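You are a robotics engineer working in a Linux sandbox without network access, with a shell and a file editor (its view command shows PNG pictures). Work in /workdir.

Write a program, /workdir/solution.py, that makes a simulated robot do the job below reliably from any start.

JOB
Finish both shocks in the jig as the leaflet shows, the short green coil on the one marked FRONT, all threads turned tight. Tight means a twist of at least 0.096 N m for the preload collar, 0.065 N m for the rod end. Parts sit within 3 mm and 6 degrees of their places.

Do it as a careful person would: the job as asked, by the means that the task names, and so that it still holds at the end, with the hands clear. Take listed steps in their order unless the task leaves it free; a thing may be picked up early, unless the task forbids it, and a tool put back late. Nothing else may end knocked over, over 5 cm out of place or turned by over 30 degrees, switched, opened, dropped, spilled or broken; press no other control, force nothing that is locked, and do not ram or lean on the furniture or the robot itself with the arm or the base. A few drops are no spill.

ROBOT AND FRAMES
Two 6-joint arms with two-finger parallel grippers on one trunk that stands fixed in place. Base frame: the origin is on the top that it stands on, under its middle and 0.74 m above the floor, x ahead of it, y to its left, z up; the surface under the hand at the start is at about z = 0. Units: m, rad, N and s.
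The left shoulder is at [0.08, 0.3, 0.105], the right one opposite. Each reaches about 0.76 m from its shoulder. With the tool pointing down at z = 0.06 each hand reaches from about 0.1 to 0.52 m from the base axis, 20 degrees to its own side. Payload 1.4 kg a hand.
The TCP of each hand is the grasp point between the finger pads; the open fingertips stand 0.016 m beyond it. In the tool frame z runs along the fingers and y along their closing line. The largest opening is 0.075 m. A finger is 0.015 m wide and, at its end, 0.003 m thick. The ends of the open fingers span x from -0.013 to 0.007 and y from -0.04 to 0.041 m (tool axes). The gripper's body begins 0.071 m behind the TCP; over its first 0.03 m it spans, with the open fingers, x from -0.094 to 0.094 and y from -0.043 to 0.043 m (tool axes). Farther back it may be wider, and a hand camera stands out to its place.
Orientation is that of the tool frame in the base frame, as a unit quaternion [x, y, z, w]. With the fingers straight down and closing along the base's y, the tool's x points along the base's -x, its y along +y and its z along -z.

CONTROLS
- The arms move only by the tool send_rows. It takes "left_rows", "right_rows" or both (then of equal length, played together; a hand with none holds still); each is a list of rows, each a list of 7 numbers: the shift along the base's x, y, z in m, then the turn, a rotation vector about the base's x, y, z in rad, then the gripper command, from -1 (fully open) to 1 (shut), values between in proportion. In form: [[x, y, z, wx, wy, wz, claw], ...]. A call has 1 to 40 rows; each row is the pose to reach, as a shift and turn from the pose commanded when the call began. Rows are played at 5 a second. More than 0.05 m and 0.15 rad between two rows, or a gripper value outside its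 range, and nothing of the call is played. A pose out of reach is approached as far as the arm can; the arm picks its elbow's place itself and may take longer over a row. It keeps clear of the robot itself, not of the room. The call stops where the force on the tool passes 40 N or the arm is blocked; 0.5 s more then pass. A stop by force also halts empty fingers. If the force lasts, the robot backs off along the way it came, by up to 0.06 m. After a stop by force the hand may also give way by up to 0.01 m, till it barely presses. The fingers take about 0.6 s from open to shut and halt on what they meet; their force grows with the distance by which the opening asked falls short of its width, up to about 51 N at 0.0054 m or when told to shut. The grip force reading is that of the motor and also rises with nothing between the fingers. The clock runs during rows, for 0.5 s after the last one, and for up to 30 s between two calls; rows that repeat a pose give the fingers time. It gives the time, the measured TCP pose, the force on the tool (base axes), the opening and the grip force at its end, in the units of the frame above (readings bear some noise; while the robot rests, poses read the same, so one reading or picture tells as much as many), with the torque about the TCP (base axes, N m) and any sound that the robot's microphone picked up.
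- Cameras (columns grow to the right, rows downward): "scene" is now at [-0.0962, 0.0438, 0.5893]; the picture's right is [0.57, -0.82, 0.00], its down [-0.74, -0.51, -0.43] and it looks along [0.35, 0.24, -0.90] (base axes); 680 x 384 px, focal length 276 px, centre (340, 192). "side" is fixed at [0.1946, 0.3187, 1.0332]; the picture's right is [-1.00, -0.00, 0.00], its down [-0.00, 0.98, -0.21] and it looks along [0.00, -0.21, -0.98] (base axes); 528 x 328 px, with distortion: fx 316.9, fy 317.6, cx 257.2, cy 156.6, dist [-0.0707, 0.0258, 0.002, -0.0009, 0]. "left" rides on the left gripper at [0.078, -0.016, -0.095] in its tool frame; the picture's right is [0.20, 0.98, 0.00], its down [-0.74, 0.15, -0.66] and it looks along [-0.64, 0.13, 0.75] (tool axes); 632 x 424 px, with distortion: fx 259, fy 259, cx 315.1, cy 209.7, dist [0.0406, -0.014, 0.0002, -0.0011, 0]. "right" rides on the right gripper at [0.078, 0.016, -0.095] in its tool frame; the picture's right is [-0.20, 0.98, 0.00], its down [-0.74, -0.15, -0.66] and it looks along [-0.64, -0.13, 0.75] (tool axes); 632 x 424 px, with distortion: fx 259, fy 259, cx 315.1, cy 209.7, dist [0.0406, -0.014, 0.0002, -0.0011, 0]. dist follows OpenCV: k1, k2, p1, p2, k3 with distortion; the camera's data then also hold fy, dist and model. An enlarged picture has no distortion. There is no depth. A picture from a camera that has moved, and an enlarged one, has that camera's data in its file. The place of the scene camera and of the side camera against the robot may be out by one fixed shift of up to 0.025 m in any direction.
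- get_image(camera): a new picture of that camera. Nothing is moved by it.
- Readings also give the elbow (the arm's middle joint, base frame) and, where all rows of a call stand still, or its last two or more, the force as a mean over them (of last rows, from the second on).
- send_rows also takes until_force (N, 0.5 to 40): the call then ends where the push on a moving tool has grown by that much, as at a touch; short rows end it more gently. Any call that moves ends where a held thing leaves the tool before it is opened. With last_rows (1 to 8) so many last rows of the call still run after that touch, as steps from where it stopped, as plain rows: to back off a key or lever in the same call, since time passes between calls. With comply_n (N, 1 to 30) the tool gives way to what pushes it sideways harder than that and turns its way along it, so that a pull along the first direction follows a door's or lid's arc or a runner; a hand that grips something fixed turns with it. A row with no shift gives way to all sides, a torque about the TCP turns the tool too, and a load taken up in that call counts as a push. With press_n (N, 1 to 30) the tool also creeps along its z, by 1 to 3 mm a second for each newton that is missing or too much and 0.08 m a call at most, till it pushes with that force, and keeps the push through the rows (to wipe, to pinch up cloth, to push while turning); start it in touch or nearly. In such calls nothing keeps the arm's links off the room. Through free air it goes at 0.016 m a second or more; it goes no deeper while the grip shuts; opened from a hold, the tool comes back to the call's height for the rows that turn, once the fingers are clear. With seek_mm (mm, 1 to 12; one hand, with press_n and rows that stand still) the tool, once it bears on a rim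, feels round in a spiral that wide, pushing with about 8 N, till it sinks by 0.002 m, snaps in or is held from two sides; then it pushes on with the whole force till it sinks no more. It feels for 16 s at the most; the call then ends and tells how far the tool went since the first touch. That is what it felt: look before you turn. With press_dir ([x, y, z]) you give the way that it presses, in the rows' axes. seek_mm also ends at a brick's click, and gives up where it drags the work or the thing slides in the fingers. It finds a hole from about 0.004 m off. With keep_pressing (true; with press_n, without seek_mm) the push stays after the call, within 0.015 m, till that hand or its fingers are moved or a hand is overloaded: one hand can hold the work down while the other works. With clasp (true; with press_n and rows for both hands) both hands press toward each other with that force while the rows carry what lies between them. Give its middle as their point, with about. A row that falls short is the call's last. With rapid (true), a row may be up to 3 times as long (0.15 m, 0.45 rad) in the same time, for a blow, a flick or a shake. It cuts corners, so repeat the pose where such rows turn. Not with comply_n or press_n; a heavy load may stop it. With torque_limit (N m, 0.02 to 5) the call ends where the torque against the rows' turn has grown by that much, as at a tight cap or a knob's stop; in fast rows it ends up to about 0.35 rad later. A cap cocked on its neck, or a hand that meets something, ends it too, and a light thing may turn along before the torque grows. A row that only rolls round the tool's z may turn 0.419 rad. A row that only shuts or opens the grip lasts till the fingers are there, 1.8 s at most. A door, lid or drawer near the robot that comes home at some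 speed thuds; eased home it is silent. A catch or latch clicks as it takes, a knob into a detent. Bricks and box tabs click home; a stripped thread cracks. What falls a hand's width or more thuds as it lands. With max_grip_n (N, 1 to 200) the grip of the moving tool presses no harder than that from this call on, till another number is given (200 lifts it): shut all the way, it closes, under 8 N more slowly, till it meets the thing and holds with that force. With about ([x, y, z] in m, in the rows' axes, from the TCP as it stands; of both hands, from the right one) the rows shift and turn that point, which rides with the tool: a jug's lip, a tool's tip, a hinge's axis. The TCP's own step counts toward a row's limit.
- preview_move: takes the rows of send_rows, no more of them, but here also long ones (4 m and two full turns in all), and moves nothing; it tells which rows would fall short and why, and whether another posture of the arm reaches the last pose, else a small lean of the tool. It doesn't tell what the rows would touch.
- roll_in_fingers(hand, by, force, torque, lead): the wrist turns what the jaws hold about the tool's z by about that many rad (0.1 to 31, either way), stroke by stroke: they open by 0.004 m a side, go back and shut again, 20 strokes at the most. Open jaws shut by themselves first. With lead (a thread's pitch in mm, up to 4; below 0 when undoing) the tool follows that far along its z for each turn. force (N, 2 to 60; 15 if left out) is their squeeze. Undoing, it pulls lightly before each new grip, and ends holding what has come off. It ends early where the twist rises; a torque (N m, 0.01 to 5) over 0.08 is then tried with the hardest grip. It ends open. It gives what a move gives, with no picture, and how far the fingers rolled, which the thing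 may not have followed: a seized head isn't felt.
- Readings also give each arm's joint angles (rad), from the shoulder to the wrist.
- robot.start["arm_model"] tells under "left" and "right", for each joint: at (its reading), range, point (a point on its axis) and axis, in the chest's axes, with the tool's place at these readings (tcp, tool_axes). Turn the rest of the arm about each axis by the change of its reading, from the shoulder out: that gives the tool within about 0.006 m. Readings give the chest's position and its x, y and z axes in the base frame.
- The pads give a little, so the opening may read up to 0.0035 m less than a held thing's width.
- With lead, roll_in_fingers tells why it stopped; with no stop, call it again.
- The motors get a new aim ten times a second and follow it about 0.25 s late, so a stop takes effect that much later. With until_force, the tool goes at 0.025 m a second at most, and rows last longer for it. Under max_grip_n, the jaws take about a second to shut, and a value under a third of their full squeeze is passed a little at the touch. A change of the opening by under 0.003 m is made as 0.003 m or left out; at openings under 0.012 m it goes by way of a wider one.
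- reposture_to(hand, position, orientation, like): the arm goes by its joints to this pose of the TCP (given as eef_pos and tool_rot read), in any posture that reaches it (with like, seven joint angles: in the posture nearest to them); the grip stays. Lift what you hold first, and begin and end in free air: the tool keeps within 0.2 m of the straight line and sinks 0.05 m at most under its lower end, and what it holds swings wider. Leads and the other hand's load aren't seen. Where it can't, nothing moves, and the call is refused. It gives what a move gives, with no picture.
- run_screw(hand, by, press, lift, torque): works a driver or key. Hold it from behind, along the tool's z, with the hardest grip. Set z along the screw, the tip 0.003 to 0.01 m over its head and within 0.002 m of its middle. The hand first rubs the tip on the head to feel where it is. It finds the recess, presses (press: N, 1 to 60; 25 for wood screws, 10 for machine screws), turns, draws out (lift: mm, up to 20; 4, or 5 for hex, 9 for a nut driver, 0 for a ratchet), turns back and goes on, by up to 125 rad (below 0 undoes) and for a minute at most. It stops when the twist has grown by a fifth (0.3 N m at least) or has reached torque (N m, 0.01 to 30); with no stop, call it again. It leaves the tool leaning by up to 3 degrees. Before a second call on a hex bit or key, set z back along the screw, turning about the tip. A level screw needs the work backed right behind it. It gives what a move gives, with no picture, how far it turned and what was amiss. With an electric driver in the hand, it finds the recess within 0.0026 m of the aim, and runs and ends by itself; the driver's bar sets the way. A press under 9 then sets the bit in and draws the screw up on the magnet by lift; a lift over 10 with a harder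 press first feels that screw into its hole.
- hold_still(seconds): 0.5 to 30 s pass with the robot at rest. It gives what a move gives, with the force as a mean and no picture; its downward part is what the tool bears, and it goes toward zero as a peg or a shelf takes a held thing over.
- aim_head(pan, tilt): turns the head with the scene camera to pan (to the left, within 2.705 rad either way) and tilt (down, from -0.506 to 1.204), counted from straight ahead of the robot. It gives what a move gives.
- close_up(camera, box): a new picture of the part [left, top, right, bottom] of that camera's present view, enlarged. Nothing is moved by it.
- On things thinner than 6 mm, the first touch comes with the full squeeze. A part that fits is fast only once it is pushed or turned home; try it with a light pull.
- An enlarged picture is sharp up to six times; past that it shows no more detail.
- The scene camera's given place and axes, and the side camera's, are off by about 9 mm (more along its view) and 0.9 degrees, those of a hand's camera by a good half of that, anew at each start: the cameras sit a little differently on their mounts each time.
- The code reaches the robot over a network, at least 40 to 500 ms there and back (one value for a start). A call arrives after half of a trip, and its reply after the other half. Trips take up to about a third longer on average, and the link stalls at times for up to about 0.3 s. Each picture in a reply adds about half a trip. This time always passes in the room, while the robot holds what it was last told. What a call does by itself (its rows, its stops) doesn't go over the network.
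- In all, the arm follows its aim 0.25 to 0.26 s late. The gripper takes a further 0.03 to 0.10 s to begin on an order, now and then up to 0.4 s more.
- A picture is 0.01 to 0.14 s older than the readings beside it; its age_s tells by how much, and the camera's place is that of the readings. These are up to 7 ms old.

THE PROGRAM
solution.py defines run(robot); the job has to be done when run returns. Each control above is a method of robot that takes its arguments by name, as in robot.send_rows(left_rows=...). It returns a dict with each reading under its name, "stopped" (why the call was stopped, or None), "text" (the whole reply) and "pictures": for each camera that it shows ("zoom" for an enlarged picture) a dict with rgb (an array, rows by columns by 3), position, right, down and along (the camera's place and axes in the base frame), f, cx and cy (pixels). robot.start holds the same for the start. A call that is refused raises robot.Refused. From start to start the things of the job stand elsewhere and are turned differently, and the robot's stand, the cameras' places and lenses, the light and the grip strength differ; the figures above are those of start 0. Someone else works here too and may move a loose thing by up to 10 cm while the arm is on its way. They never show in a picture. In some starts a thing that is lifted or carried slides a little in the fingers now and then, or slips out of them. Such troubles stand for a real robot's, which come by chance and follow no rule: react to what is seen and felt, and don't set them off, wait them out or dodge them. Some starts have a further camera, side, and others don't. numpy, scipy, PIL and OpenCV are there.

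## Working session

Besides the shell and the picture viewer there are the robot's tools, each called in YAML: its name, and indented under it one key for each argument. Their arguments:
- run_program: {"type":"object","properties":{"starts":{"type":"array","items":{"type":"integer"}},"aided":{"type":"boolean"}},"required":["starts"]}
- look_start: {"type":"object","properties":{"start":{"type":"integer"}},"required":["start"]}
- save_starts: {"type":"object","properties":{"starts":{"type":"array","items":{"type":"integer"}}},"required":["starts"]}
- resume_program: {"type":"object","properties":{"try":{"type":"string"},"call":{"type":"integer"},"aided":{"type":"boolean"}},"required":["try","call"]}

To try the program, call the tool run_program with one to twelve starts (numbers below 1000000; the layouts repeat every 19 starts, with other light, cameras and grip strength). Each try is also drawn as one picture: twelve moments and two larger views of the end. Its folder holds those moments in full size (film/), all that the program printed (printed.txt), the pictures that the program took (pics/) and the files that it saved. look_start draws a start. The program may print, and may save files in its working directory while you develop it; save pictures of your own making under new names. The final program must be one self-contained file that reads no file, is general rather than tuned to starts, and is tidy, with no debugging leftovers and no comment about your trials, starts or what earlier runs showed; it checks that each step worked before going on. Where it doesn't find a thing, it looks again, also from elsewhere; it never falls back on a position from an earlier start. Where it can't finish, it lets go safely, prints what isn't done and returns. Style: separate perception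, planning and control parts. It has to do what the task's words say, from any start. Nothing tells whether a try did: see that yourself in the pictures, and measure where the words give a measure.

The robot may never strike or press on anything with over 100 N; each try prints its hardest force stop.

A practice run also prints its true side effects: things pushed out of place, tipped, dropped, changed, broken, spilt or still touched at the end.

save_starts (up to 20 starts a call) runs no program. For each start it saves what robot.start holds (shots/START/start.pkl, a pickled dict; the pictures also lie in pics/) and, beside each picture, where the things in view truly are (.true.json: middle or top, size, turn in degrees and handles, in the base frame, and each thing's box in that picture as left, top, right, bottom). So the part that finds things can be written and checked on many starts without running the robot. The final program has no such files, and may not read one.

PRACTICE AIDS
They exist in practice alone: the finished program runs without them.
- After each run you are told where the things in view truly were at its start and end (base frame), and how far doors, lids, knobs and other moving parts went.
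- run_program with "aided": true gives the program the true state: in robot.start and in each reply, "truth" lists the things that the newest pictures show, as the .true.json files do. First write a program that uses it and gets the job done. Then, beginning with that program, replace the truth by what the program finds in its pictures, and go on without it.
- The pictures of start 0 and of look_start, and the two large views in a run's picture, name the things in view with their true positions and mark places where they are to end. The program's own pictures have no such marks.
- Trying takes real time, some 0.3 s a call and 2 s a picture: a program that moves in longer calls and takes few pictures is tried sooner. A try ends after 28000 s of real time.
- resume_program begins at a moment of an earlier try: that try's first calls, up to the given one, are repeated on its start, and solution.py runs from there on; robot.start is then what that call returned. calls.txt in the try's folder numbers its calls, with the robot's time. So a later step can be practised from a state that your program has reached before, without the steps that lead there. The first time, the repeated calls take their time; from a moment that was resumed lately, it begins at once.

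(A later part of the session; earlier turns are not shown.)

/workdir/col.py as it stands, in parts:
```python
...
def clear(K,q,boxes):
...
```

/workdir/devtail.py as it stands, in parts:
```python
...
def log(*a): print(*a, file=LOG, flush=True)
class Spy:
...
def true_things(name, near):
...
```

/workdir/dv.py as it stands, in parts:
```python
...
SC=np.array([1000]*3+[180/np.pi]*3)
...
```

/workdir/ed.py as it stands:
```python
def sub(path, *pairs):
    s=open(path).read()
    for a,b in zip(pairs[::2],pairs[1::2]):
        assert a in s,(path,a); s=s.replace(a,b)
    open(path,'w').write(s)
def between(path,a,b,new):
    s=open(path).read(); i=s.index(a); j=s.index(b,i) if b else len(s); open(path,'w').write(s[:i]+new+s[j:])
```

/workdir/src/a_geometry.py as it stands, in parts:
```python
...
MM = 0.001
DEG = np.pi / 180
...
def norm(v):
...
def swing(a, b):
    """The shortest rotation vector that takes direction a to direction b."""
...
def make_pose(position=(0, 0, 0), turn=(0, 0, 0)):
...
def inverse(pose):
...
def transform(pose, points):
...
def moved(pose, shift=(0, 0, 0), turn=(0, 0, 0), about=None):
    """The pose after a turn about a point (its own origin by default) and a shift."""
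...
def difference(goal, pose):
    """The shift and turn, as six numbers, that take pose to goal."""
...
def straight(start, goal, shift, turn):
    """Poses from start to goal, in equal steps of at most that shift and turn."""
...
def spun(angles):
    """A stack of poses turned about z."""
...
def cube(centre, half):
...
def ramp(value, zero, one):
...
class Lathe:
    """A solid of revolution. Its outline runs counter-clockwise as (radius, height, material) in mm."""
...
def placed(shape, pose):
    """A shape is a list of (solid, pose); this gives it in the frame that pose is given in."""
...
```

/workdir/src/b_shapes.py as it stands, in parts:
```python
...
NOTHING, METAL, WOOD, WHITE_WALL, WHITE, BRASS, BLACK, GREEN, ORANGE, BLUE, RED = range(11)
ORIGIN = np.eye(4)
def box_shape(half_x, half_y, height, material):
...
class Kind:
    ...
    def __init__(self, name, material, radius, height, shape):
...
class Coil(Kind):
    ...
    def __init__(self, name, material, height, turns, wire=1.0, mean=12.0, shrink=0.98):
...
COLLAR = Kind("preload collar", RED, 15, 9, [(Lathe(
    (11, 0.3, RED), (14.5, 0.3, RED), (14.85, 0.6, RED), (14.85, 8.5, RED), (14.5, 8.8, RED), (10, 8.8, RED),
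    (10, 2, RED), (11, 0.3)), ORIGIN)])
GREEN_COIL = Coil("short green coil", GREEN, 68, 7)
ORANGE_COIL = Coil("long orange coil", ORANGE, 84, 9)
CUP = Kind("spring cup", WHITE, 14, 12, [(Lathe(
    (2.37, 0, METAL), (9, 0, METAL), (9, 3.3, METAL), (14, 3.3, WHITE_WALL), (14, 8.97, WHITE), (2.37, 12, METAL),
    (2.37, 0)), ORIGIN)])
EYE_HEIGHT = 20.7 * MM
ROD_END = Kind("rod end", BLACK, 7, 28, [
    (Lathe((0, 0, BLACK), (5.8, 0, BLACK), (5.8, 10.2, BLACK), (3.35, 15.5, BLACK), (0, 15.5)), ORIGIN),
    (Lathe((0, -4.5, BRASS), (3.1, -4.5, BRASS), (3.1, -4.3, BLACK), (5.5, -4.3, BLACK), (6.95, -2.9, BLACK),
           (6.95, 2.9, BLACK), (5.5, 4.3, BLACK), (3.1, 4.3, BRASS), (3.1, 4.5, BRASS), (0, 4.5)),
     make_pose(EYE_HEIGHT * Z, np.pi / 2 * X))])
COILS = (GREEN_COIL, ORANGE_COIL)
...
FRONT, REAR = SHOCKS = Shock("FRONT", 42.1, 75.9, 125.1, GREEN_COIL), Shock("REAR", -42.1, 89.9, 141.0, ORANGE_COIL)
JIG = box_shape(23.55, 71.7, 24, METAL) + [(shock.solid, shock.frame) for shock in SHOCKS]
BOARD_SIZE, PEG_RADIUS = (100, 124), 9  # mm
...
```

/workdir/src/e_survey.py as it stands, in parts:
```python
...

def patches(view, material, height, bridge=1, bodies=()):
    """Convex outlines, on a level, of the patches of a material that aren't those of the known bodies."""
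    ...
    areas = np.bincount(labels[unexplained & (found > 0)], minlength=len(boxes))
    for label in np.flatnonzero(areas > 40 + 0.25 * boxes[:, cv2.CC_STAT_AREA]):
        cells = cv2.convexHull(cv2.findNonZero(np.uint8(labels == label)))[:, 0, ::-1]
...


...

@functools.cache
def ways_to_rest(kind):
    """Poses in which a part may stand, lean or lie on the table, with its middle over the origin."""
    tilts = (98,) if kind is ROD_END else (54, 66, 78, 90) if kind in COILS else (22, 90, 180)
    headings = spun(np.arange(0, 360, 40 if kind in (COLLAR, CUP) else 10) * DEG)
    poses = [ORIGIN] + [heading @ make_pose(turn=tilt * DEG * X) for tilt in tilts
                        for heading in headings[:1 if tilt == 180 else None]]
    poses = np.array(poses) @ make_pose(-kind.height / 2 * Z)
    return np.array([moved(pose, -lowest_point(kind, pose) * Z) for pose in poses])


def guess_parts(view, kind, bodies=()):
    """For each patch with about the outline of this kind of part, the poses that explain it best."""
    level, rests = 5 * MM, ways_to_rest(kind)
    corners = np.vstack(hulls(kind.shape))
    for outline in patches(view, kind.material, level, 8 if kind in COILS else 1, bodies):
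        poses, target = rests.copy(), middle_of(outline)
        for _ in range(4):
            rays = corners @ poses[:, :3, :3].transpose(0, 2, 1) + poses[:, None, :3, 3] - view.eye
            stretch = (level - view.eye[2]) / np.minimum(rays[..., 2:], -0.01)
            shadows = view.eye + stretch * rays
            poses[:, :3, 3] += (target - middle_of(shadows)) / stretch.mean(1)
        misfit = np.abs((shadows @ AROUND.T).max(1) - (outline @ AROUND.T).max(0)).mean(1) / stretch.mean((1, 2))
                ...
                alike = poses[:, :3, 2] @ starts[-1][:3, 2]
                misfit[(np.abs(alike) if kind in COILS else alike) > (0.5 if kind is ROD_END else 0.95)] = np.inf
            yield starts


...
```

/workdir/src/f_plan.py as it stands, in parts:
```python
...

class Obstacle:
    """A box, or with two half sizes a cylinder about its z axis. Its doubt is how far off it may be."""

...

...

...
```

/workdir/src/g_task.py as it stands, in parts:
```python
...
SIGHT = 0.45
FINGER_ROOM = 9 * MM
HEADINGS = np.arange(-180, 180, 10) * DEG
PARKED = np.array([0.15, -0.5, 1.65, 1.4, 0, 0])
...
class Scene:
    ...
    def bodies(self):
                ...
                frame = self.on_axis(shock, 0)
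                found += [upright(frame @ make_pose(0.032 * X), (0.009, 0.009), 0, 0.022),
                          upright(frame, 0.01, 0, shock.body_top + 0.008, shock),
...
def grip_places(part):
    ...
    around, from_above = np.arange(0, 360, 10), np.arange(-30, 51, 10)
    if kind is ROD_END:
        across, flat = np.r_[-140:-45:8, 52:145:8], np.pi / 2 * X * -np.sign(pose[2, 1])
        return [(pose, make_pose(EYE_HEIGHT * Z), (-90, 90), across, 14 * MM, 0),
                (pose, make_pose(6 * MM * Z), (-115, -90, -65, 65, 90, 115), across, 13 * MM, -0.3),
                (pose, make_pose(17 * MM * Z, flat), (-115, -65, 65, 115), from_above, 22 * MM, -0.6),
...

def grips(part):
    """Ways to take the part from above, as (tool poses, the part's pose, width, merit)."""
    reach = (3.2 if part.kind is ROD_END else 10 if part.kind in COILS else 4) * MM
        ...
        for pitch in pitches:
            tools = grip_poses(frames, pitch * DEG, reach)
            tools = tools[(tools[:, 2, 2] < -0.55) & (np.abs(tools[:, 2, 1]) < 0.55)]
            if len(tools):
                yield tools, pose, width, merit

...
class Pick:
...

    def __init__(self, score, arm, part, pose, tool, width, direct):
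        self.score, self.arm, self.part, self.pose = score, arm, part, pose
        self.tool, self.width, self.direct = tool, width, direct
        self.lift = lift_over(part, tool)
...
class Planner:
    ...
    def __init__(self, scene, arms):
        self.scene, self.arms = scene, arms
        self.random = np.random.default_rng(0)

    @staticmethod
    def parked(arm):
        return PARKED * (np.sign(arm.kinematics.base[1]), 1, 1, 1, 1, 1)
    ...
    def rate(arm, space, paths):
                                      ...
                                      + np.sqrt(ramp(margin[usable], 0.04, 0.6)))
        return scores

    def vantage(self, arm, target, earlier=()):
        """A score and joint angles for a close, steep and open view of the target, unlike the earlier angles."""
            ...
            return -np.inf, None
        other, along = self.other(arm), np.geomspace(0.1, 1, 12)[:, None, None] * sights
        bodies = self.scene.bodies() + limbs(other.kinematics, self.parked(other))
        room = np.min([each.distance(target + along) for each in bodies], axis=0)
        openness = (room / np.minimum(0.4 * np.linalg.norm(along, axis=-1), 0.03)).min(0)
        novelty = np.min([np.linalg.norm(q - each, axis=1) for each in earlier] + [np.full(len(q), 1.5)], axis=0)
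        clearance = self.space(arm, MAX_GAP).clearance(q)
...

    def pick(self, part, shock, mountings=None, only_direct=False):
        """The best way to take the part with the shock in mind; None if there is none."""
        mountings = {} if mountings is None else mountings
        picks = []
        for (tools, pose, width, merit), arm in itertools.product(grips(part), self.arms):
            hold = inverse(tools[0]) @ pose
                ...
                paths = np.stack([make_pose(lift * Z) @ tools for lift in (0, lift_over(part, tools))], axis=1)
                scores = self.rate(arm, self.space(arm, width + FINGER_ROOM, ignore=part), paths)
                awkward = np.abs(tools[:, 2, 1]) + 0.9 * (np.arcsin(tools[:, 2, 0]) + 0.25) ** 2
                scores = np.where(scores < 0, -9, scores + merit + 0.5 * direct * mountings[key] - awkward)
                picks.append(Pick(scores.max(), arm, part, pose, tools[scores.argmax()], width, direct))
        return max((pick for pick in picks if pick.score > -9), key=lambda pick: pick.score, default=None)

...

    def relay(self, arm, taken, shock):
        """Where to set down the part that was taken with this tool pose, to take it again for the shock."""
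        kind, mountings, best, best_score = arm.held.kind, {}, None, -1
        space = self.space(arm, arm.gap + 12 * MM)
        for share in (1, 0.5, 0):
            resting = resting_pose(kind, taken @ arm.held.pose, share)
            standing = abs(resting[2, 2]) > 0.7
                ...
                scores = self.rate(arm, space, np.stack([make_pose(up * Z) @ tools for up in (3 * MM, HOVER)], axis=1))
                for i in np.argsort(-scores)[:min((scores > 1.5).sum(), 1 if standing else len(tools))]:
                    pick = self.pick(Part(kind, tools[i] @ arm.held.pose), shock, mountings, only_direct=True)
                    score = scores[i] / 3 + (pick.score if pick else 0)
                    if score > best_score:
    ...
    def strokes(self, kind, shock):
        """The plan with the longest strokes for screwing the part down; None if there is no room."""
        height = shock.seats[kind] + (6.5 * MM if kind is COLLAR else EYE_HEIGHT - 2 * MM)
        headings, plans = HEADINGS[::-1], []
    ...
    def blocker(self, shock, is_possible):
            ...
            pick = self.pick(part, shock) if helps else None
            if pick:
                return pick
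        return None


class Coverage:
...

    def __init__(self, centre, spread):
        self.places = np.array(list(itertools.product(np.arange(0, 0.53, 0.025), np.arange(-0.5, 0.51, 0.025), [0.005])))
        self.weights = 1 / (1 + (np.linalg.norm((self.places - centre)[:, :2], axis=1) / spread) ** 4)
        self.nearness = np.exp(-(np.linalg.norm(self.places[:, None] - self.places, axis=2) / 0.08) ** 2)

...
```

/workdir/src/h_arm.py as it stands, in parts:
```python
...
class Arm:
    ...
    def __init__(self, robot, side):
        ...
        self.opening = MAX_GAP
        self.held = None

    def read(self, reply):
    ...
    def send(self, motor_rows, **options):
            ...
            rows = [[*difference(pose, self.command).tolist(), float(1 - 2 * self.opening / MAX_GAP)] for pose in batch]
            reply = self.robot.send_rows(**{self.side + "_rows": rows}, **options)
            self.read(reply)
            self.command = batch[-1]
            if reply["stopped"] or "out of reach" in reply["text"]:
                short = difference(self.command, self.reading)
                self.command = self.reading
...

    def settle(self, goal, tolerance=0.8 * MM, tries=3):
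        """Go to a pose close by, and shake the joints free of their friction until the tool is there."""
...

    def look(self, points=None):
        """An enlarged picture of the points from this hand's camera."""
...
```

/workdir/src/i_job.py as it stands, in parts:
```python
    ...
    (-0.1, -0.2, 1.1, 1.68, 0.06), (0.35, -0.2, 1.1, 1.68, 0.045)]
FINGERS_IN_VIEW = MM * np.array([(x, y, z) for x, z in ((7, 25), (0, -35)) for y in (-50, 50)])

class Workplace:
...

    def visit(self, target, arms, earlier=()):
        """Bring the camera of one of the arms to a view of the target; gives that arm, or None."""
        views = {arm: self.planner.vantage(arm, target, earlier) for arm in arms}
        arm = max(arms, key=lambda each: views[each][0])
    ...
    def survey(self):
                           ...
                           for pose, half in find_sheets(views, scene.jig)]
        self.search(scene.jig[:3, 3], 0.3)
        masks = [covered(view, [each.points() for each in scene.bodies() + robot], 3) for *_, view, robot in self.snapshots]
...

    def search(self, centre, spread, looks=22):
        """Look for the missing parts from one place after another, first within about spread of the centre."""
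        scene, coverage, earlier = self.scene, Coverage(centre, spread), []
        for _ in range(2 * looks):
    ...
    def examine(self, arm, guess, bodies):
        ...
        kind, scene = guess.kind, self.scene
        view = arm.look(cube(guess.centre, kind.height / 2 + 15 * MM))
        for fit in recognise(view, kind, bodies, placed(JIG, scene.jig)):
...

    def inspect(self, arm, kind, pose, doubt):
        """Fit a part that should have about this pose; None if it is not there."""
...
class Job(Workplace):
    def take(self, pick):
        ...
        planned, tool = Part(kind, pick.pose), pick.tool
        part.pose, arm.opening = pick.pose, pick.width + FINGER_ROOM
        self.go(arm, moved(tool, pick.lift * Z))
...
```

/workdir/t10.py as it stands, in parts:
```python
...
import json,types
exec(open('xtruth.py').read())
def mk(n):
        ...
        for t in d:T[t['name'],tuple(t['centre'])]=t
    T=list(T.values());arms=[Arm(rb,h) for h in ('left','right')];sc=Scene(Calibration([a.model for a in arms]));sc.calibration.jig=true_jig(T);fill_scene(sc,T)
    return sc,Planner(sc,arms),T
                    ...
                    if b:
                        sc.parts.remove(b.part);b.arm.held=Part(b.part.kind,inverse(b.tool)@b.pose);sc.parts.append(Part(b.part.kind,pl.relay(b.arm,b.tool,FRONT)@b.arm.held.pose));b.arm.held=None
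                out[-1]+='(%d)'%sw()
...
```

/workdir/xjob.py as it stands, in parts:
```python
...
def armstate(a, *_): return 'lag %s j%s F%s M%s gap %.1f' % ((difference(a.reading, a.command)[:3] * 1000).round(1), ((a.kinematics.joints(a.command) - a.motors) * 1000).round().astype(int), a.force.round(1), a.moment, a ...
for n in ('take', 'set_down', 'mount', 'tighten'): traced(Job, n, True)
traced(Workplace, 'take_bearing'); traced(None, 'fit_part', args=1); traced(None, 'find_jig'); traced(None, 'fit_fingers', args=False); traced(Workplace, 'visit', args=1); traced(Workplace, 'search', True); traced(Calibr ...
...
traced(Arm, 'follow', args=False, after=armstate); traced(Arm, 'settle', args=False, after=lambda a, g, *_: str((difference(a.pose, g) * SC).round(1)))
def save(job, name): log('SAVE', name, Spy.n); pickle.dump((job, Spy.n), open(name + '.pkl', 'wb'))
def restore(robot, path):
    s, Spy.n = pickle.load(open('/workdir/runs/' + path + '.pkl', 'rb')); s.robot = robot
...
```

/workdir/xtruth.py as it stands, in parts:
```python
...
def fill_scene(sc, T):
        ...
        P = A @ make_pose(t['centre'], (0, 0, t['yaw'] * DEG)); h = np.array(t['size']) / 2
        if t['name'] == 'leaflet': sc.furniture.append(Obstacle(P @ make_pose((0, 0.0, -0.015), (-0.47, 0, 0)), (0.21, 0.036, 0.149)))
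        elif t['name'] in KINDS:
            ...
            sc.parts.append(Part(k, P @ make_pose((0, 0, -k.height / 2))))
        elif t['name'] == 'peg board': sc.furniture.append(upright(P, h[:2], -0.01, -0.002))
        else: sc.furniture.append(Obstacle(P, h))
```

```bash
cd /workdir && python3 - <<'E'
exec(open('ed.py').read())
sub('src/b_shapes.py','''JIG = box_shape(23.55, 71.7, 24, METAL) + [(shock.solid, shock.frame) for shock in SHOCKS]''',
'''KNOB = Lathe((0, 31.85, BLACK), (8.6, 31.85, BLACK), (8.6, 38.2, BLACK), (0, 38.2))
KNOB_FRAME = make_pose(13.35 * MM * Z, np.pi / 2 * Y)
JIG = box_shape(23.55, 71.7, 24, METAL) + [
    solid for shock in SHOCKS for solid in placed([(shock.solid, ORIGIN), (KNOB, KNOB_FRAME)], shock.frame)]''')
sub('src/g_task.py','''upright(frame @ make_pose(0.032 * X), (0.009, 0.009), 0, 0.022),''','''upright(frame @ KNOB_FRAME, 0.009, 0.0315, 0.0385), upright(frame @ KNOB_FRAME, 0.002, 0, 0.032),''',
'''def grips(part):
    """Ways to take the part from above, as (tool poses, the part's pose, width, merit)."""''','''def grips(part, skewed):
    """Ways to take the part from above, as (tool poses, the part's pose, opening, merit).

    Skewed grips are off centre, lean sideways and open less, to get at a part in a tight spot.
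    """
    skews = [make_pose(shift * MM * X, lean * DEG * X) for shift in (-3, 0, 3) for lean in (-18, -9, 0, 9, 18)]
    skews = make_pose(12 * MM * Z) @ np.array(skews if skewed else [ORIGIN]) @ make_pose(-12 * MM * Z)''',
'''            tools = grip_poses(frames, pitch * DEG, reach)
''','''            tools = np.vstack(grip_poses(frames, pitch * DEG, reach)[:, None] @ skews)
''','yield tools, pose, width, merit','yield tools, pose, width + (6 if skewed else 9) * MM, merit - skewed','FINGER_ROOM = 9 * MM\n','',
'tool, width, direct):','tool, opening, direct):','self.tool, self.width, self.direct = tool, width, direct','self.tool, self.opening, self.direct = tool, opening, direct',
'''    def pick(self, part, shock, mountings=None, only_direct=False):
        """The best way to take the part with the shock in mind; None if there is none."""
        mountings = {} if mountings is None else mountings
        picks = []
        for (tools, pose, width, merit), arm in itertools.product(grips(part), self.arms):''','''    def pick(self, part, shock):
        """The best way to take the part with the shock in mind; None if there is none."""
        picks = self.picks(part, shock, {})
        if all(pick.score < 1.2 for pick in picks):
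            picks += self.picks(part, shock, {}, skewed=True)
        return max(picks, key=lambda pick: pick.score, default=None)

    def picks(self, part, shock, mountings, only_direct=False, skewed=False):
        picks = []
        for (tools, pose, opening, merit), arm in itertools.product(grips(part, skewed), self.arms):''','width + FINGER_ROOM','opening','tools[scores.argmax()], width, direct','tools[scores.argmax()], opening, direct',
'return max((pick for pick in picks if pick.score > -9), key=lambda pick: pick.score, default=None)','return [pick for pick in picks if pick.score > -9]',
'''                    pick = self.pick(Part(kind, tools[i] @ arm.held.pose), shock, mountings, only_direct=True)
                    score = scores[i] / 3 + (pick.score if pick else 0)''','''                    picks = self.picks(Part(kind, tools[i] @ arm.held.pose), shock, mountings, only_direct=True)
                    score = scores[i] / 3 + max((pick.score for pick in picks), default=0)''',
'''    def __init__(self, centre, spread):''','''    def __init__(self, centre, spread, furniture):''','''        self.nearness =''','''        for each in furniture:
            self.weights *= each.distance(np.linspace(self.places, self.places + 0.3 * Z, 20)).min(0) > 0
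        self.nearness =''')
sub('src/i_job.py','Coverage(centre, spread)','Coverage(centre, spread, self.scene.furniture)','pick.width + FINGER_ROOM','pick.opening')
sub('t10.py','p.width','p.opening','fill_scene(sc,T)','fill_scene(sc,T);sc.floor=-1;sc.limits[:]=.62,.53,.5')
sub('xjob.py','x.width','x.opening')
sub('xtruth.py',"Obstacle(P @ make_pose((0, 0.0, -0.015), (-0.47, 0, 0)), (0.21, 0.036, 0.149))","Obstacle(P @ make_pose((0, -0.096, -0.133), (-0.56, 0, 0)) @ make_pose((0, 0.02, 0.165)), (0.235, 0.02, 0.165), doubt=0.003)",
"sc.furniture.append(upright(P, h[:2], -0.01, -0.002))","sc.furniture += [upright(P, h[:2], -0.01, -0.002)] + [upright(P @ make_pose((*p * MM, 0)), 0.009, -0.01, 0.009) for p in PEG_PLACES]")
between('src/e_survey.py','@functools.cache','def guess_parts','''@functools.cache
def ways_to_rest(kind):
    """Poses in which a part may stand, lean or lie on the table, with its middle over the origin."""
    tilts, step = ((98,), 20) if kind is ROD_END else ((54, 66, 78, 90), 10) if kind in COILS else ((22, 90, 180), 40)
    headings = spun(np.arange(0, 360, step) * DEG)
    poses = [ORIGIN] + [heading @ make_pose(turn=tilt * DEG * X) for tilt in tilts
                        for heading in headings[:1 if tilt == 180 else None]]
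    poses = np.array(poses) @ make_pose(-kind.height / 2 * Z)
    return np.array([moved(pose, -lowest_point(kind, pose) * Z) for pose in poses])


def guess_rod_ends(view, bodies):
    """For each brass ring with black round it, the poses of a lying rod end that has it in its eye."""
    level, face = 9 * MM, EYE_HEIGHT * Z + 4.5 * MM * Y
    black = likeness(BLACK, view.rgb)
    for outline in patches(view, BRASS, level, 1, bodies, 5):
        ring = middle_of(outline)
        if np.ptp(outline, axis=0).max() < 13 * MM and np.median(sample(black, view.project(ring + 5.5 * MM * AROUND)[None])) > 0.5:
            yield [moved(pose, ring - transform(pose, face)) for pose in ways_to_rest(ROD_END)[1:]]


''')
sub('src/e_survey.py','def patches(view, material, height, bridge=1, bodies=()):','def patches(view, material, height, bridge, bodies=(), least=40):','areas > 40 +','areas > least +',
'''    level, rests = 5 * MM''','''    if kind is ROD_END:
        yield from guess_rod_ends(view, bodies)
        return
    level, rests = 5 * MM''','(0.5 if kind is ROD_END else 0.95)','0.95')
sub('src/i_job.py','kind.height / 2 + 15 * MM','kind.height / 2 + 16 * MM')
E
(python3 t10.py 0 1 2 3 4 5 6 7 8 > /tmp/a.txt 2>&1 & python3 t10.py 9 10 11 12 13 14 15 16 17 18 > /tmp/b.txt 2>&1; wait); cat /tmp/a.txt /tmp/b.txt
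```

```text
0 lar l4.2/29(130) | lar l4.2/29(200) | oil l4.3/29 | oil l4.2/29 | cup l4.2/20 | cup r4.2/29 | end23 r2.0/132>r4.0/92(220) | end31 l1.2/-99>r4.0/-59(149) 12s
1 lar l4.2/29(110) | lar l3.9/20(110) | oil l4.2/40 | oil r4.3/29 | cup l4.2/29 | cup r3.7/40 | end l3.9/-67(189) | end22 l2.4/140>r3.9/-59(149) 8s
2 lar l4.2/20(119) | lar r4.0/20[30 short](220) | oil l4.1/-60 | oil l4.0/29 | cup l3.8/29 | cup l2.3/50 | end r4.0/-59(210) | end r3.2/92(150) 11s
3 lar l4.2/29(110) | lar r4.2/20(110) | oil l4.1/-59 | oil35 l2.8/-80>l3.9/80 | cup l4.2/29 | cup l4.1/40 | end l3.7/-67(210) | end l2.9/92(150) 14s
4 lar l4.2/29(130) | lar r4.2/29(210) | oil l3.6/-70 | oil l3.8/-59 | cup l4.2/29 | cup r4.2/29 | end l3.9/-67(220) | end l1.9/84(149) 5s
5 lar l4.1/40(210) | lar r4.0/20(90) | oil r4.2/29 | oil r4.2/29 | cup l4.2/29 | cup r3.2/-19 | end r3.7/92(180) | end l3.7/100(169) 5s
Traceback (most recent call last):
  File "/workdir/t10.py", line 22, in <module>
    p.arm.held=Part(kind,H);R=pl.relay(p.arm,p.tool,shock)@H;p.arm.held=None;p=pl.pick(Part(kind,R),shock);H=inverse(p.tool)@p.pose
                              ~~~~~~~~^^^^^^^^^^^^^^^^^^^^
  File "/workdir/src/g_task.py", line 288, in relay
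    raise Setback(f"no room to set the {kind.name} down")
Setback: no room to set the rod end down
9 lar l4.2/29(80) | lar r4.2/29[0 short](119) | oil r4.3/29 | oil l4.2/40 | cup r4.2/29 | cup r4.2/29 | end31 l1.9/140>r3.8/84(160) | end19 r1.4/-84>r3.9/-59(160) 15s
10 lar l4.2/29(110) | lar r4.1/29(110) | oil l4.0/-59 | oil r3.9/-59 | cup l4.2/29 | cup r4.2/29 | end l3.9/-59(189) | end l3.6/92(149) 6s
11 lar l4.2/29(110) | lar l4.1/40(110) | oil l4.3/29 | oil r4.3/29 | cup l4.2/29 | cup l3.8/29 | end r3.7/92(189) | end23 r2.8/108>l3.8/92(149) 7s
12 lar l4.2/29(60) | lar r4.1/40(90) | oil l4.3/29 | oil l4.2/29 | cup r4.2/29 | cup r4.2/29 | end l3.9/-59(210) | end l3.2/68(150) 6s
13 lar r4.2/29(200) | lar l2.1/50(130) | oil l4.2/29 | oil l3.8/80 | cup l4.2/29 | cup l4.1/40 | end l3.7/84(180) | end23 l2.5/-99>l4.0/92(169) 8s
14 lar l4.2/20(130) | lar l3.7/29(110) | oil l4.2/20 | oil l4.1/29 | cup r4.1/40 | cup l3.2/29 | end r3.9/-59(220) | end l3.5/84(149) 5s
15 lar r4.1/40(120) | lar r3.9/29(130) | oil r2.7/-59 | oil l4.2/40 | cup l4.2/29 | cup r3.2/-19 | end r2.8/-59(180) | end22 r2.0/124>l3.9/75(169) 7s
16 lar l4.2/29(110) | lar r4.1/29(99) | oil l4.3/29 | oil l4.2/40 | cup l4.2/29 | cup r4.2/29 | end23 l2.5/-107>l3.9/-67(189) | end22 l1.8/140>r3.9/-59(149) 11s
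17 lar l4.2/29(110) | lar r4.2/29(110) | oil l4.2/40 | oil l3.7/80 | cup l4.2/29 | cup r3.8/9 | end r3.8/92(189) | end23 l2.2/-67>r3.9/-59(149) 8s
18 lar l4.2/29[0 long ](110) | lar r4.2/29(59) | oil l4.3/29 | oil l4.2/29 | cup l4.2/29 | cup r3.7/40 | end r3.7/84(189) | end r3.8/-67(149) 6s
```

```bash
cd /workdir && python3 - <<'E'
exec(open('ed.py').read())
sub('src/g_task.py','''        self.random = np.random.default_rng(0)
''','''        self.random = np.random.default_rng(0)
        self.mishaps = []
''','''    @staticmethod
    def rate(arm, space, paths):''','''    def rate(self, arm, space, paths):''','''        return scores

    def vantage''','''        for pose in self.mishaps:
            alike = (np.abs(paths - pose)[..., :3, :] < (0.3, 0.3, 0.3, 0.04)).all((2, 3)).any(1)
            scores[alike & (scores > 0)] *= 0.7
        return scores

    def openness(self, arm, target, eyes, ignore=None):
        """How well each of the eyes sees the target: 1 or more if freely, below 0 if something is in the way."""
        other, along = self.other(arm), np.geomspace(0.1, 1, 12)[:, None, None] * (eyes - target)
        bodies = self.scene.bodies() + limbs(other.kinematics, self.parked(other))
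        room = np.min([each.distance(target + along) for each in bodies if ignore is None or each.owner is not ignore], axis=0)
        return (room / np.minimum(0.4 * np.linalg.norm(along, axis=-1), 0.03)).min(0)

    def vantage''','''        other, along = self.other(arm), np.geomspace(0.1, 1, 12)[:, None, None] * sights
        bodies = self.scene.bodies() + limbs(other.kinematics, self.parked(other))
        room = np.min([each.distance(target + along) for each in bodies], axis=0)
        openness = (room / np.minimum(0.4 * np.linalg.norm(along, axis=-1), 0.03)).min(0)
''','''        openness = self.openness(arm, target, target + sights)
''','''                awkward = np.abs(tools[:, 2, 1]) + 0.9 * (np.arcsin(tools[:, 2, 0]) + 0.25) ** 2
                scores = np.where(scores < 0, -9, scores + merit + 0.5 * direct * mountings[key] - awkward)
                picks.append(Pick(scores.max(), arm, part, pose, tools[scores.argmax()], opening, direct))
        return [pick for pick in picks if pick.score > -9]''','''                tools, scores = tools[scores > 0], scores[scores > 0] + merit + 0.5 * direct * mountings[key]
                if len(tools):
                    scores -= np.abs(tools[:, 2, 1]) + 0.9 * (np.arcsin(tools[:, 2, 0]) + 0.25) ** 2
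                    scores -= ramp(self.openness(arm, part.centre, (tools @ arm.model.mount)[:, :3, 3], part), 0.3, -0.3)
                    picks.append(Pick(scores.max(), arm, part, pose, tools[scores.argmax()], opening, direct))
        return picks''','''    def relay(self, arm, taken, shock):
        """Where to set down the part that was taken with this tool pose, to take it again for the shock."""''','''    def relay(self, arm, shock):
        """The tool pose with which to set the held part down, to take it again for the shock."""''','taken @ arm.held.pose','arm.pick.tool @ arm.held.pose',
'for share in (1, 0.5, 0):','for least, share in itertools.product((1.5, 0), (1, 0.5, 0)):','(scores > 1.5)','(scores > least)','EYE_HEIGHT - 2 * MM','EYE_HEIGHT + 1 * MM',
'''            if pick:
                return pick
        return None''','''            if pick:
                pick.direct = False
                return pick
        return None''')
sub('t10.py','p.arm.held=Part(kind,H);R=pl.relay(p.arm,p.tool,shock)','p.arm.pick=p;p.arm.held=Part(kind,H);R=pl.relay(p.arm,shock)','sc.parts.remove(b.part);','sc.parts.remove(b.part);b.arm.pick=b;','b.arm,b.tool,FRONT','b.arm,FRONT')
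sub('src/h_arm.py','        self.held = None\n','        self.held = self.pick = None\n','''            reply = self.robot.send_rows(**{self.side + "_rows": rows}, **options)
''','''            try:
                reply = self.robot.send_rows(**{self.side + "_rows": rows}, **options)
            except self.robot.Refused as refusal:
                raise Setback(f"the move was refused: {refusal}") from None
''','''    def settle(self''','''    def rise(self, height):
        """Go straight up by this much, or as far as the arm reaches."""
        poses = np.array(straight(self.pose, moved(self.pose, height * Z), 10 * MM, 1)[1:])
        reachable = np.logical_and.accumulate(self.margin(self.kinematics.joints(poses)) > -0.03)
        if reachable.any():
            self.follow(poses[reachable])

    def settle(self''')
between('src/i_job.py','    def inspect',None,'''    def inspect(self, arm, kind, starts, doubt):
        """The pose of a part that should have about one of these poses; None if it is not made out."""
        view = arm.look(cube(Part(kind, starts[0]).centre, 0.4 * max(kind.height, 2 * kind.radius) + 12 * MM))
        others = JIG + self.scene.mounted_shape(*{COLLAR, CUP} - {kind})
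        fit = fit_part(view, kind, starts, doubt, 0.15, placed(others, self.scene.jig))
        return fit.pose if fit.support > 0.55 and fit.count > 30 else None

    def check_hold(self, arm):
        """See how the part sits in the fingers now."""
        if arm.gap < 5 * MM:
            raise Setback("the fingers are empty")
        kind, pose = arm.held.kind, arm.pose @ arm.held.pose
        tilted = [moved(pose, turn=angle * arm.pose[:3, 1], about=transform(arm.pose, 10 * MM * Z))
                  for angle in (-0.6, -0.3, 0.3, 0.6)]
        for starts, doubt in ([pose], 2 * MM), ([*nearby(pose), *tilted], 5 * MM):
            seen = self.inspect(arm, kind, starts, doubt)
            if seen is not None:
                arm.held.pose = inverse(arm.pose) @ seen
                return
        arm.pick.direct = False
        raise Setback(f"the {kind.name} can't be made out in the fingers")

    def measure(self, kind, shock):
        """How far above its seat a mounted part is, as seen from up to three places; None if it isn't seen."""
        seat, earlier = self.scene.on_axis(shock, shock.seats[kind]), []
        starts = seat @ spun(np.arange(6 if kind is ROD_END else 1) * np.pi / 6)
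        heights = []
        for _ in range(3):
            arm = self.visit(transform(self.scene.jig @ shock.frame, 0.06 * Z), self.arms, earlier, shock)
            if arm:
                earlier.append(arm.joints)
                self.take_bearing(arm)
                seen = self.inspect(arm, kind, starts, np.array([0.7, 0.7, 4]) * MM)
                heights += [] if seen is None else [seen[2, 3] - seat[2, 3]]
                if heights and abs(heights[-1]) < SEATED:
                    break
        return min(heights, key=abs, default=None)


def nearby(pose):
    return [pose] + [moved(pose, side * 6 * MM * way) for way in (X, Y, Z) for side in (-1, 1)]


# =============================================================================
# Control: threading a part on and screwing it down
# =============================================================================


class Threading:
    """Lowers the held part onto a shock, and feels for the way on."""

    def __init__(self, place, arm, shock, heading):
        self.place, self.arm, self.shock, self.heading = place, arm, shock, heading
        self.part = arm.held

    def tool(self, height, aside=0 * X):
        goal = moved(self.place.scene.on_axis(self.shock, height), aside, self.heading * Z)
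        return goal @ inverse(square_hold(self.part.pose))

    @property
    def level(self):
        return (self.arm.pose @ self.part.pose)[2, 3]

    def wriggle(self, top, bottom, radius, rows):
        """Go down in a spiral that widens to the radius and closes again."""
        radii = radius * np.minimum(np.linspace(0.3, 1.3, rows), np.linspace(4, 0, rows)).clip(0, 1)
        self.arm.follow([self.tool(height, size * AROUND[3 * i % len(AROUND)])
                         for i, (height, size) in enumerate(zip(np.linspace(top, bottom, rows), radii))])

    def aim(self):
        self.place.take_bearing(self.arm)
        self.place.check_hold(self.arm)

    def find_the_way_on(self):
        """A rod end goes on by a few mm only, so its face is set on the tip first, to feel it sink from there."""
        arm, kind = self.arm, self.part.kind
        mouth = self.shock.tip if kind in (CUP, ROD_END) else self.shock.body_top + 2 * MM
        asides = [size * AROUND[i] for size, ways in ((2.5 * MM, (0, 8, 4, 12)), (5 * MM, (2, 10))) for i in ways]
        first_touch = -np.inf

        def is_on():
            return 2 * MM < first_touch - self.level < 5.5 * MM if kind is ROD_END else self.level < mouth - 4 * MM

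        for aside in asides if kind is ROD_END else [0 * X, *asides[:4]]:
            arm.settle(self.tool(mouth + 6 * MM), 2 * MM, 2)
            self.aim()
            arm.settle(self.tool(mouth + 5 * MM, aside))
            arm.line(self.tool(mouth - 7 * MM, aside), step=2 * MM)
            first_touch = max(first_touch, self.level)
            for radius in (3 * MM, 5.5 * MM):
                if not is_on():
                    self.wriggle(mouth - 7 * MM, mouth - 10 * MM, radius, 24)
                if is_on():
                    return
            arm.line(self.tool(mouth + 6 * MM), step=3 * MM)
        arm.pick.direct = False
        raise Setback(f"the {kind.name} does not go on")

    def run(self):
        arm, kind, above = self.arm, self.part.kind, self.shock.tip + 14 * MM
        self.place.go(arm, self.tool(above))
        self.aim()
        arm.line(self.tool(above - 4 * MM))
        try:
            self.find_the_way_on()
            self.wriggle(self.level, release_height(kind, self.shock), 0.7 * MM, 12)
            self.place.scene.mounted[self.shock].append(kind)
            arm.release()
        finally:
            arm.rise(above - self.level)


class Screwing:
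    """Screws a mounted part down stroke by stroke, until it bears well more than the twist that is asked."""

    TIGHT = 0.2

    def __init__(self, place, kind, shock, plan):
        self.place, self.kind, self.shock, self.plan, self.arm = place, kind, shock, plan, plan.arm
        self.opening = 2 * kind.radius + 10 * MM
        self.force, self.least_gap, self.turns = (45, 24 * MM, 4) if kind is COLLAR else (35, 5 * MM, 6)

    def poses(self, headings):
        return self.place.planner.turning_poses(self.shock, self.plan.height, self.plan.pitch, headings)

    def way_in(self):
        return self.place.planner.way_in(self.shock, self.plan.height, self.plan.pitch, [self.plan.entry])[0]

    @property
    def heading(self):
        middle = self.plan.headings.mean()
        return middle + difference(self.arm.pose, self.poses([middle])[0])[5]

    def turn(self, heading, step=0.135, **options):
        self.arm.follow(self.poses(np.linspace(self.heading, heading, 2 + int(abs(heading - self.heading) / step))[1:]),
                        **options)

    def bears_twist(self):
        """Turn on slowly by a little, and tell whether the part stands against that."""
        with contextlib.suppress(Setback):
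            self.turn(self.heading - 5 * DEG, 1.5 * DEG)
        return self.arm.moment[2] > self.TIGHT and self.arm.gap > self.least_gap

    def stroke(self):
        """Grip the part and turn it by one stroke; tells whether it came tight."""
        arm = self.arm
        arm.grip(0, self.force)
        if arm.gap < self.least_gap:
            raise Setback(f"the {self.kind.name} is not on its thread")
        with contextlib.suppress(Setback):
            self.turn(self.plan.headings[-1], torque_limit=0.25)
            if arm.moment[2] < self.TIGHT:
                return False
        return self.bears_twist()

    def run(self):
        arm, plan = self.arm, self.plan
        arm.opening = self.opening
        self.place.go(arm, self.way_in()[0])
        self.place.take_bearing(arm)
        arm.settle(self.way_in()[0], 2 * MM, 2)
        arm.line(*self.way_in()[1:])
        try:
            for stroke in range(int(2 * np.pi * (self.turns + 2) / plan.sweep) + 1):
                self.turn(plan.headings[0])
                if stroke % 5 == 0:
                    self.place.take_bearing(arm)
                    arm.settle(self.poses(plan.headings[:1])[0], 1.2 * MM, 2)
                if self.stroke():
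                    return
                arm.grip(self.opening)
            raise Setback(f"the {self.kind.name} does not come tight")
        finally:
            arm.grip(self.opening)
            self.turn(plan.entry)
            arm.line(*self.way_in()[::-1])


# =============================================================================
# Control: the steps of the job
# =============================================================================

GRIP_FORCES = {COLLAR: 30, GREEN_COIL: 20, ORANGE_COIL: 20, CUP: 35, ROD_END: 45}
STEPS = [(list(shock.seats)[step], shock) for step in range(4) for shock in SHOCKS]


class Job(Workplace):
    def __init__(self, robot):
        super().__init__(robot)
        self.done = []
        self.lost_at = None

    def take(self, pick):
        """Take a loose part as planned and lift it, unless it turns out to lie otherwise than was thought."""
        arm, part, kind = pick.arm, pick.part, pick.part.kind
        planned, tool = Part(kind, pick.pose), pick.tool
        part.pose, arm.opening = pick.pose, pick.opening
        self.go(arm, moved(tool, pick.lift * Z))
        for lift in (pick.lift, pick.lift - 8 * MM, 12 * MM):
            arm.settle(moved(tool, lift * Z), 2 * MM, 2)
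            seen = self.inspect(arm, kind, nearby(part.pose)[:5 if lift == pick.lift else 1], 4 * MM)
            if seen is None:
                self.scene.parts.remove(part)
                self.lost_at = part.centre
                raise Setback(f"the {kind.name} is not where it was")
            part.pose = seen
            shift, turn = part.centre - planned.centre, swing(pick.pose[:3, 2], seen[:3, 2])
            if norm(shift) > 12 * MM or norm(turn) > 0.2:
                return arm.rise(pick.lift - lift)
            tool = moved(pick.tool, shift, turn, planned.centre)
        arm.settle(tool)
        arm.grip(0, GRIP_FORCES[kind])
        arm.held, arm.pick = Part(kind, inverse(arm.pose) @ part.pose), pick
        self.scene.parts.remove(part)
        arm.line(moved(tool, HOVER * Z), step=7 * MM)
        return self.check_hold(arm)

    def set_down(self, arm, shock):
        """Put the held part on a free place of the table, where it can be taken again for the shock."""
        tool, kind = self.planner.relay(arm, shock), arm.held.kind
        self.go(arm, moved(tool, HOVER * Z))
        with contextlib.suppress(Setback):
            self.check_hold(arm)
        tool = moved(tool, (1 * MM - lowest_point(kind, tool @ arm.held.pose)) * Z)
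        arm.settle(moved(tool, 6 * MM * Z), 2 * MM, 2)
        arm.line(tool, step=3 * MM)
        self.scene.parts.append(Part(kind, arm.pose @ arm.held.pose))
        arm.release()
        arm.rise(lift_over(self.scene.parts[-1], tool))

    def fetch(self, kind, shock):
        """Take the part of this kind that suits the shock best, or else a part that is in the way."""
        def best_pick():
            picks = [self.planner.pick(part, shock) for part in self.scene.loose(kind)]
            return max(filter(None, picks), key=lambda each: each.score, default=None)

        pick = best_pick() or self.planner.blocker(shock, best_pick)
        if pick is None:
            raise Failure(f"there is no way to take the {kind.name}")
        self.take(pick)

    def tighten(self, kind, shock):
        """Screw the part tight, or take away a loose part that is in the way; tells whether it is tight."""
        def roomy():
            return getattr(self.planner.strokes(kind, shock), "sweep", 0) > 55 * DEG

        pick = None if roomy() else self.planner.blocker(shock, roomy)
        plan = self.planner.strokes(kind, shock)
        if pick:
            self.take(pick)
        elif plan:
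            Screwing(self, kind, shock, plan).run()
        else:
            raise Failure(f"there is no room to turn the {kind.name}")
        return pick is None

    def advance(self, kind, shock):
        """Do whatever comes next for this step; tells whether the part should now be in its place."""
        scene, wanted = self.scene, kind not in self.scene.mounted[shock]
        arm = next((each for each in self.arms if each.held), None)
        if arm:
            usable = wanted and arm.held.kind is kind and arm.pick.direct
            score, heading = self.planner.mounting(arm, kind, arm.held.pose, shock) if usable else (-1, None)
            if score > 0:
                Threading(self, arm, shock, heading).run()
            else:
                self.set_down(arm, shock)
        elif self.lost_at is not None:
            centre, self.lost_at = self.lost_at, None
            self.search(centre, 0.12, 8)
        elif wanted and not scene.loose(kind):
            self.search(scene.jig[:3, 3], 0.4, 30)
            if not scene.loose(kind):
                raise Failure(f"no {kind.name} was found")
        elif wanted:
            self.fetch(kind, shock)
        else:
            return kind not in (COLLAR, ROD_END) or self.tighten(kind, shock)
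        return False

    def confirm(self, kind, shock):
        """Tells whether the part is seen in its place; if it isn't on the shock at all, it counts as lost."""
        height = self.measure(kind, shock)
        if height is None:
            self.scene.mounted[shock].remove(kind)
            self.lost_at = self.scene.on_axis(shock, 0)[:3, 3]
        return height is not None and abs(height) < SEATED

    def recover(self):
        """After a setback: note where it came, and lift the hands clear."""
        for arm in self.arms:
            self.planner.mishaps.append(arm.pose)
            if arm.held:
                arm.grip(0)
                if arm.gap < 5 * MM:
                    self.lost_at = arm.pose[:3, 3]
                    arm.release()
            if self.planner.space(arm, arm.gap, arm.held).clearance(arm.joints[None])[0] < 15 * MM or arm.pose[2, 3] < 0.1:
                arm.rise(30 * MM)

    def complete(self, kind, shock):
        troubled = False
        for _ in range(30):
            try:
                if troubled:
                    self.recover()
                    if kind in self.scene.mounted[shock]:
                        self.confirm(kind, shock)
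                    troubled = False
                if self.advance(kind, shock) and self.confirm(kind, shock):
                    return
            except Setback as setback:
                print(f"{shock.name} {kind.name}: {setback}; trying again")
                troubled = True
        raise Failure(f"the {kind.name} could not be fitted")

    def assemble(self):
        self.survey()
        for step in STEPS:
            self.complete(*step)
            self.done.append(step)

    def withdraw(self):
        """Set down whatever is still held, and take the hands clear."""
        for arm in sorted(self.arms, key=lambda each: each.held is None) * 2:
            try:
                if arm.held:
                    self.set_down(arm, FRONT)
                self.park(arm)
            except Setback:
                with contextlib.suppress(Setback):
                    self.recover()


def run(robot):
    job = Job(robot)
    try:
        job.assemble()
    except (Failure, Setback) as trouble:
        print(f"Stopped: {trouble}.")
    finally:
        job.withdraw()
    left = [f"{shock.name} {kind.name}" for kind, shock in STEPS if (kind, shock) not in job.done]
    print(f"Not done: {', '.join(left)}." if left else "Both shocks are finished.")
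''')
sub('src/h_arm.py','''    def look(self''','''    def release(self):
        self.held = None
        self.grip(min(self.gap + 12 * MM, MAX_GAP))

    def look(self''')
sub('src/f_plan.py','''class Obstacle:''','''class Failure(Exception):
    """The job can't be finished."""


class Obstacle:''')
sub('src/i_job.py','def visit(self, target, arms, earlier=()):','def visit(self, target, arms, earlier, ignore=None):','self.planner.vantage(arm, target, earlier)','self.planner.vantage(arm, target, earlier, ignore)',
'def search(self, centre, spread, looks=22):','def search(self, centre, spread, looks):','self.search(scene.jig[:3, 3], 0.3)','self.search(scene.jig[:3, 3], 0.3, 22)','FINGERS_IN_VIEW =','SEATED = 2 * MM\nFINGERS_IN_VIEW =')
sub('src/g_task.py','def vantage(self, arm, target, earlier=()):','def vantage(self, arm, target, earlier, ignore):','self.openness(arm, target, target + sights)','self.openness(arm, target, target + sights, ignore)')
between('xjob.py',"for n in ('take'","def save","""for n in ('take', 'set_down', 'tighten', 'recover', 'complete', 'search'): traced(Job, n, True)
traced(Threading, 'run', True); traced(Screwing, 'run', True); traced(Workplace, 'measure'); traced(Planner, 'strokes'); traced(Screwing, 'stroke'); traced(Screwing, 'bears_twist')
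traced(None, 'fit_part', args=1); traced(None, 'fit_fingers', args=False); traced(Workplace, 'visit', args=1); traced(Calibration, 'add_jig', args=False, after=lambda s, h, q, c, f: fmt(f) + str((h.play * 1000).round(1)))
traced(Workplace, 'check_hold', after=lambda s, a: fmt(a.held) + str(true_things(a.held.kind.name, a.pose[:3, 3]) or '')[:40])
traced(Arm, 'follow', args=False, after=armstate); traced(Arm, 'settle', args=False, after=lambda a, g, *_: str((difference(a.pose, g) * SC).round(1)))
""")
sub('xjob.py',"def save(job, name): log","def save(job, name):\n    job.snapshots = [s if isinstance(s[0], str) else (s[0].side, s[1], s[2].n, s[2].pose, s[3]) for s in job.snapshots]; log")
open('x7.py','w').write('''
_run, _survey, _complete = run, Job.survey, Job.complete
def survey(s): _survey(s); s.T = s.robot.start.get('truth'); save(s, 'survey'); log('PARTS', fmt(s.scene.parts), fmt(s.scene.missing()))
def complete(s, kind, shock): _complete(s, kind, shock); save(s, 'done%d' % len(s.done))
Job.survey, Job.complete = survey, complete
def run(robot):
    try: _run(Spy(robot))
    except Exception: log(traceback.format_exc()); print('CRASH')
    log('END cpu', time.process_time())
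''')
E
./mk.sh xtruth.py xjob.py x7.py && python3 t10.py 6 7 8 9 0; python3 -m pyflakes --version
```

```text
Traceback (most recent call last):
  File "/workdir/t10.py", line 22, in <module>
    p.arm.pick=p;p.arm.held=Part(kind,H);R=pl.relay(p.arm,shock)@H;p.arm.held=None;p=pl.pick(Part(kind,R),shock);H=inverse(p.tool)@p.pose
                                           ~~~~~~~~^^^^^^^^^^^^^
  File "/workdir/src/g_task.py", line 297, in relay
    raise Setback(f"no room to set the {kind.name} down")
Setback: no room to set the rod end down
python3.13: No module named pyflakes
```

```bash
cd /workdir && sed -i 's/p.arm.pick=p;/p.arm.pick=p;p.arm.gap=p.opening-.008;/; s/b.arm.pick=b;/b.arm.pick=b;b.arm.gap=b.opening-.008;/' t10.py && python3 t10.py 6 7 8 9 0
```

```text
6 lar l4.2/29(90) | lar r4.1/40(110) | oil l4.3/29 | oil r4.2/40 | cup l4.2/29 | cup l4.1/29 | end23 l2.9/116>r3.8/92(170) | end34 l-1.3/6>r3.9/-59(140) 15s
7 lar l4.2/29(110) | lar l4.2/29(110) | oil l4.3/29 | oil r4.3/29 | cup l4.2/29 | cup l4.0/29 | end l3.6/92(170) | end23 r2.4/-84>r3.9/-59(140) 9s
8 lar r4.1/40(130) | lar r4.1/40(210) | oil l4.3/29 | oil l4.3/29 | cup l4.1/40 | cup r3.5/40 | end r3.9/92(200) | end l3.6/84(149) 6s
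9 lar l4.2/29(80) | lar r4.2/29[0 short](119) | oil l4.2/29 | oil l4.2/40 | cup r4.2/29 | cup r4.2/29 | end31 l1.9/140>r3.8/84(150) | end19 r1.4/-84>r3.9/-59(149) 18s
0 lar l4.2/29(130) | lar l4.1/29(200) | oil l4.3/29 | oil l4.2/29 | cup l4.2/20 | cup r4.2/29 | end23 r2.0/132>r4.0/92(200) | end31 l1.2/-99>r3.9/-67(149) 15s
```

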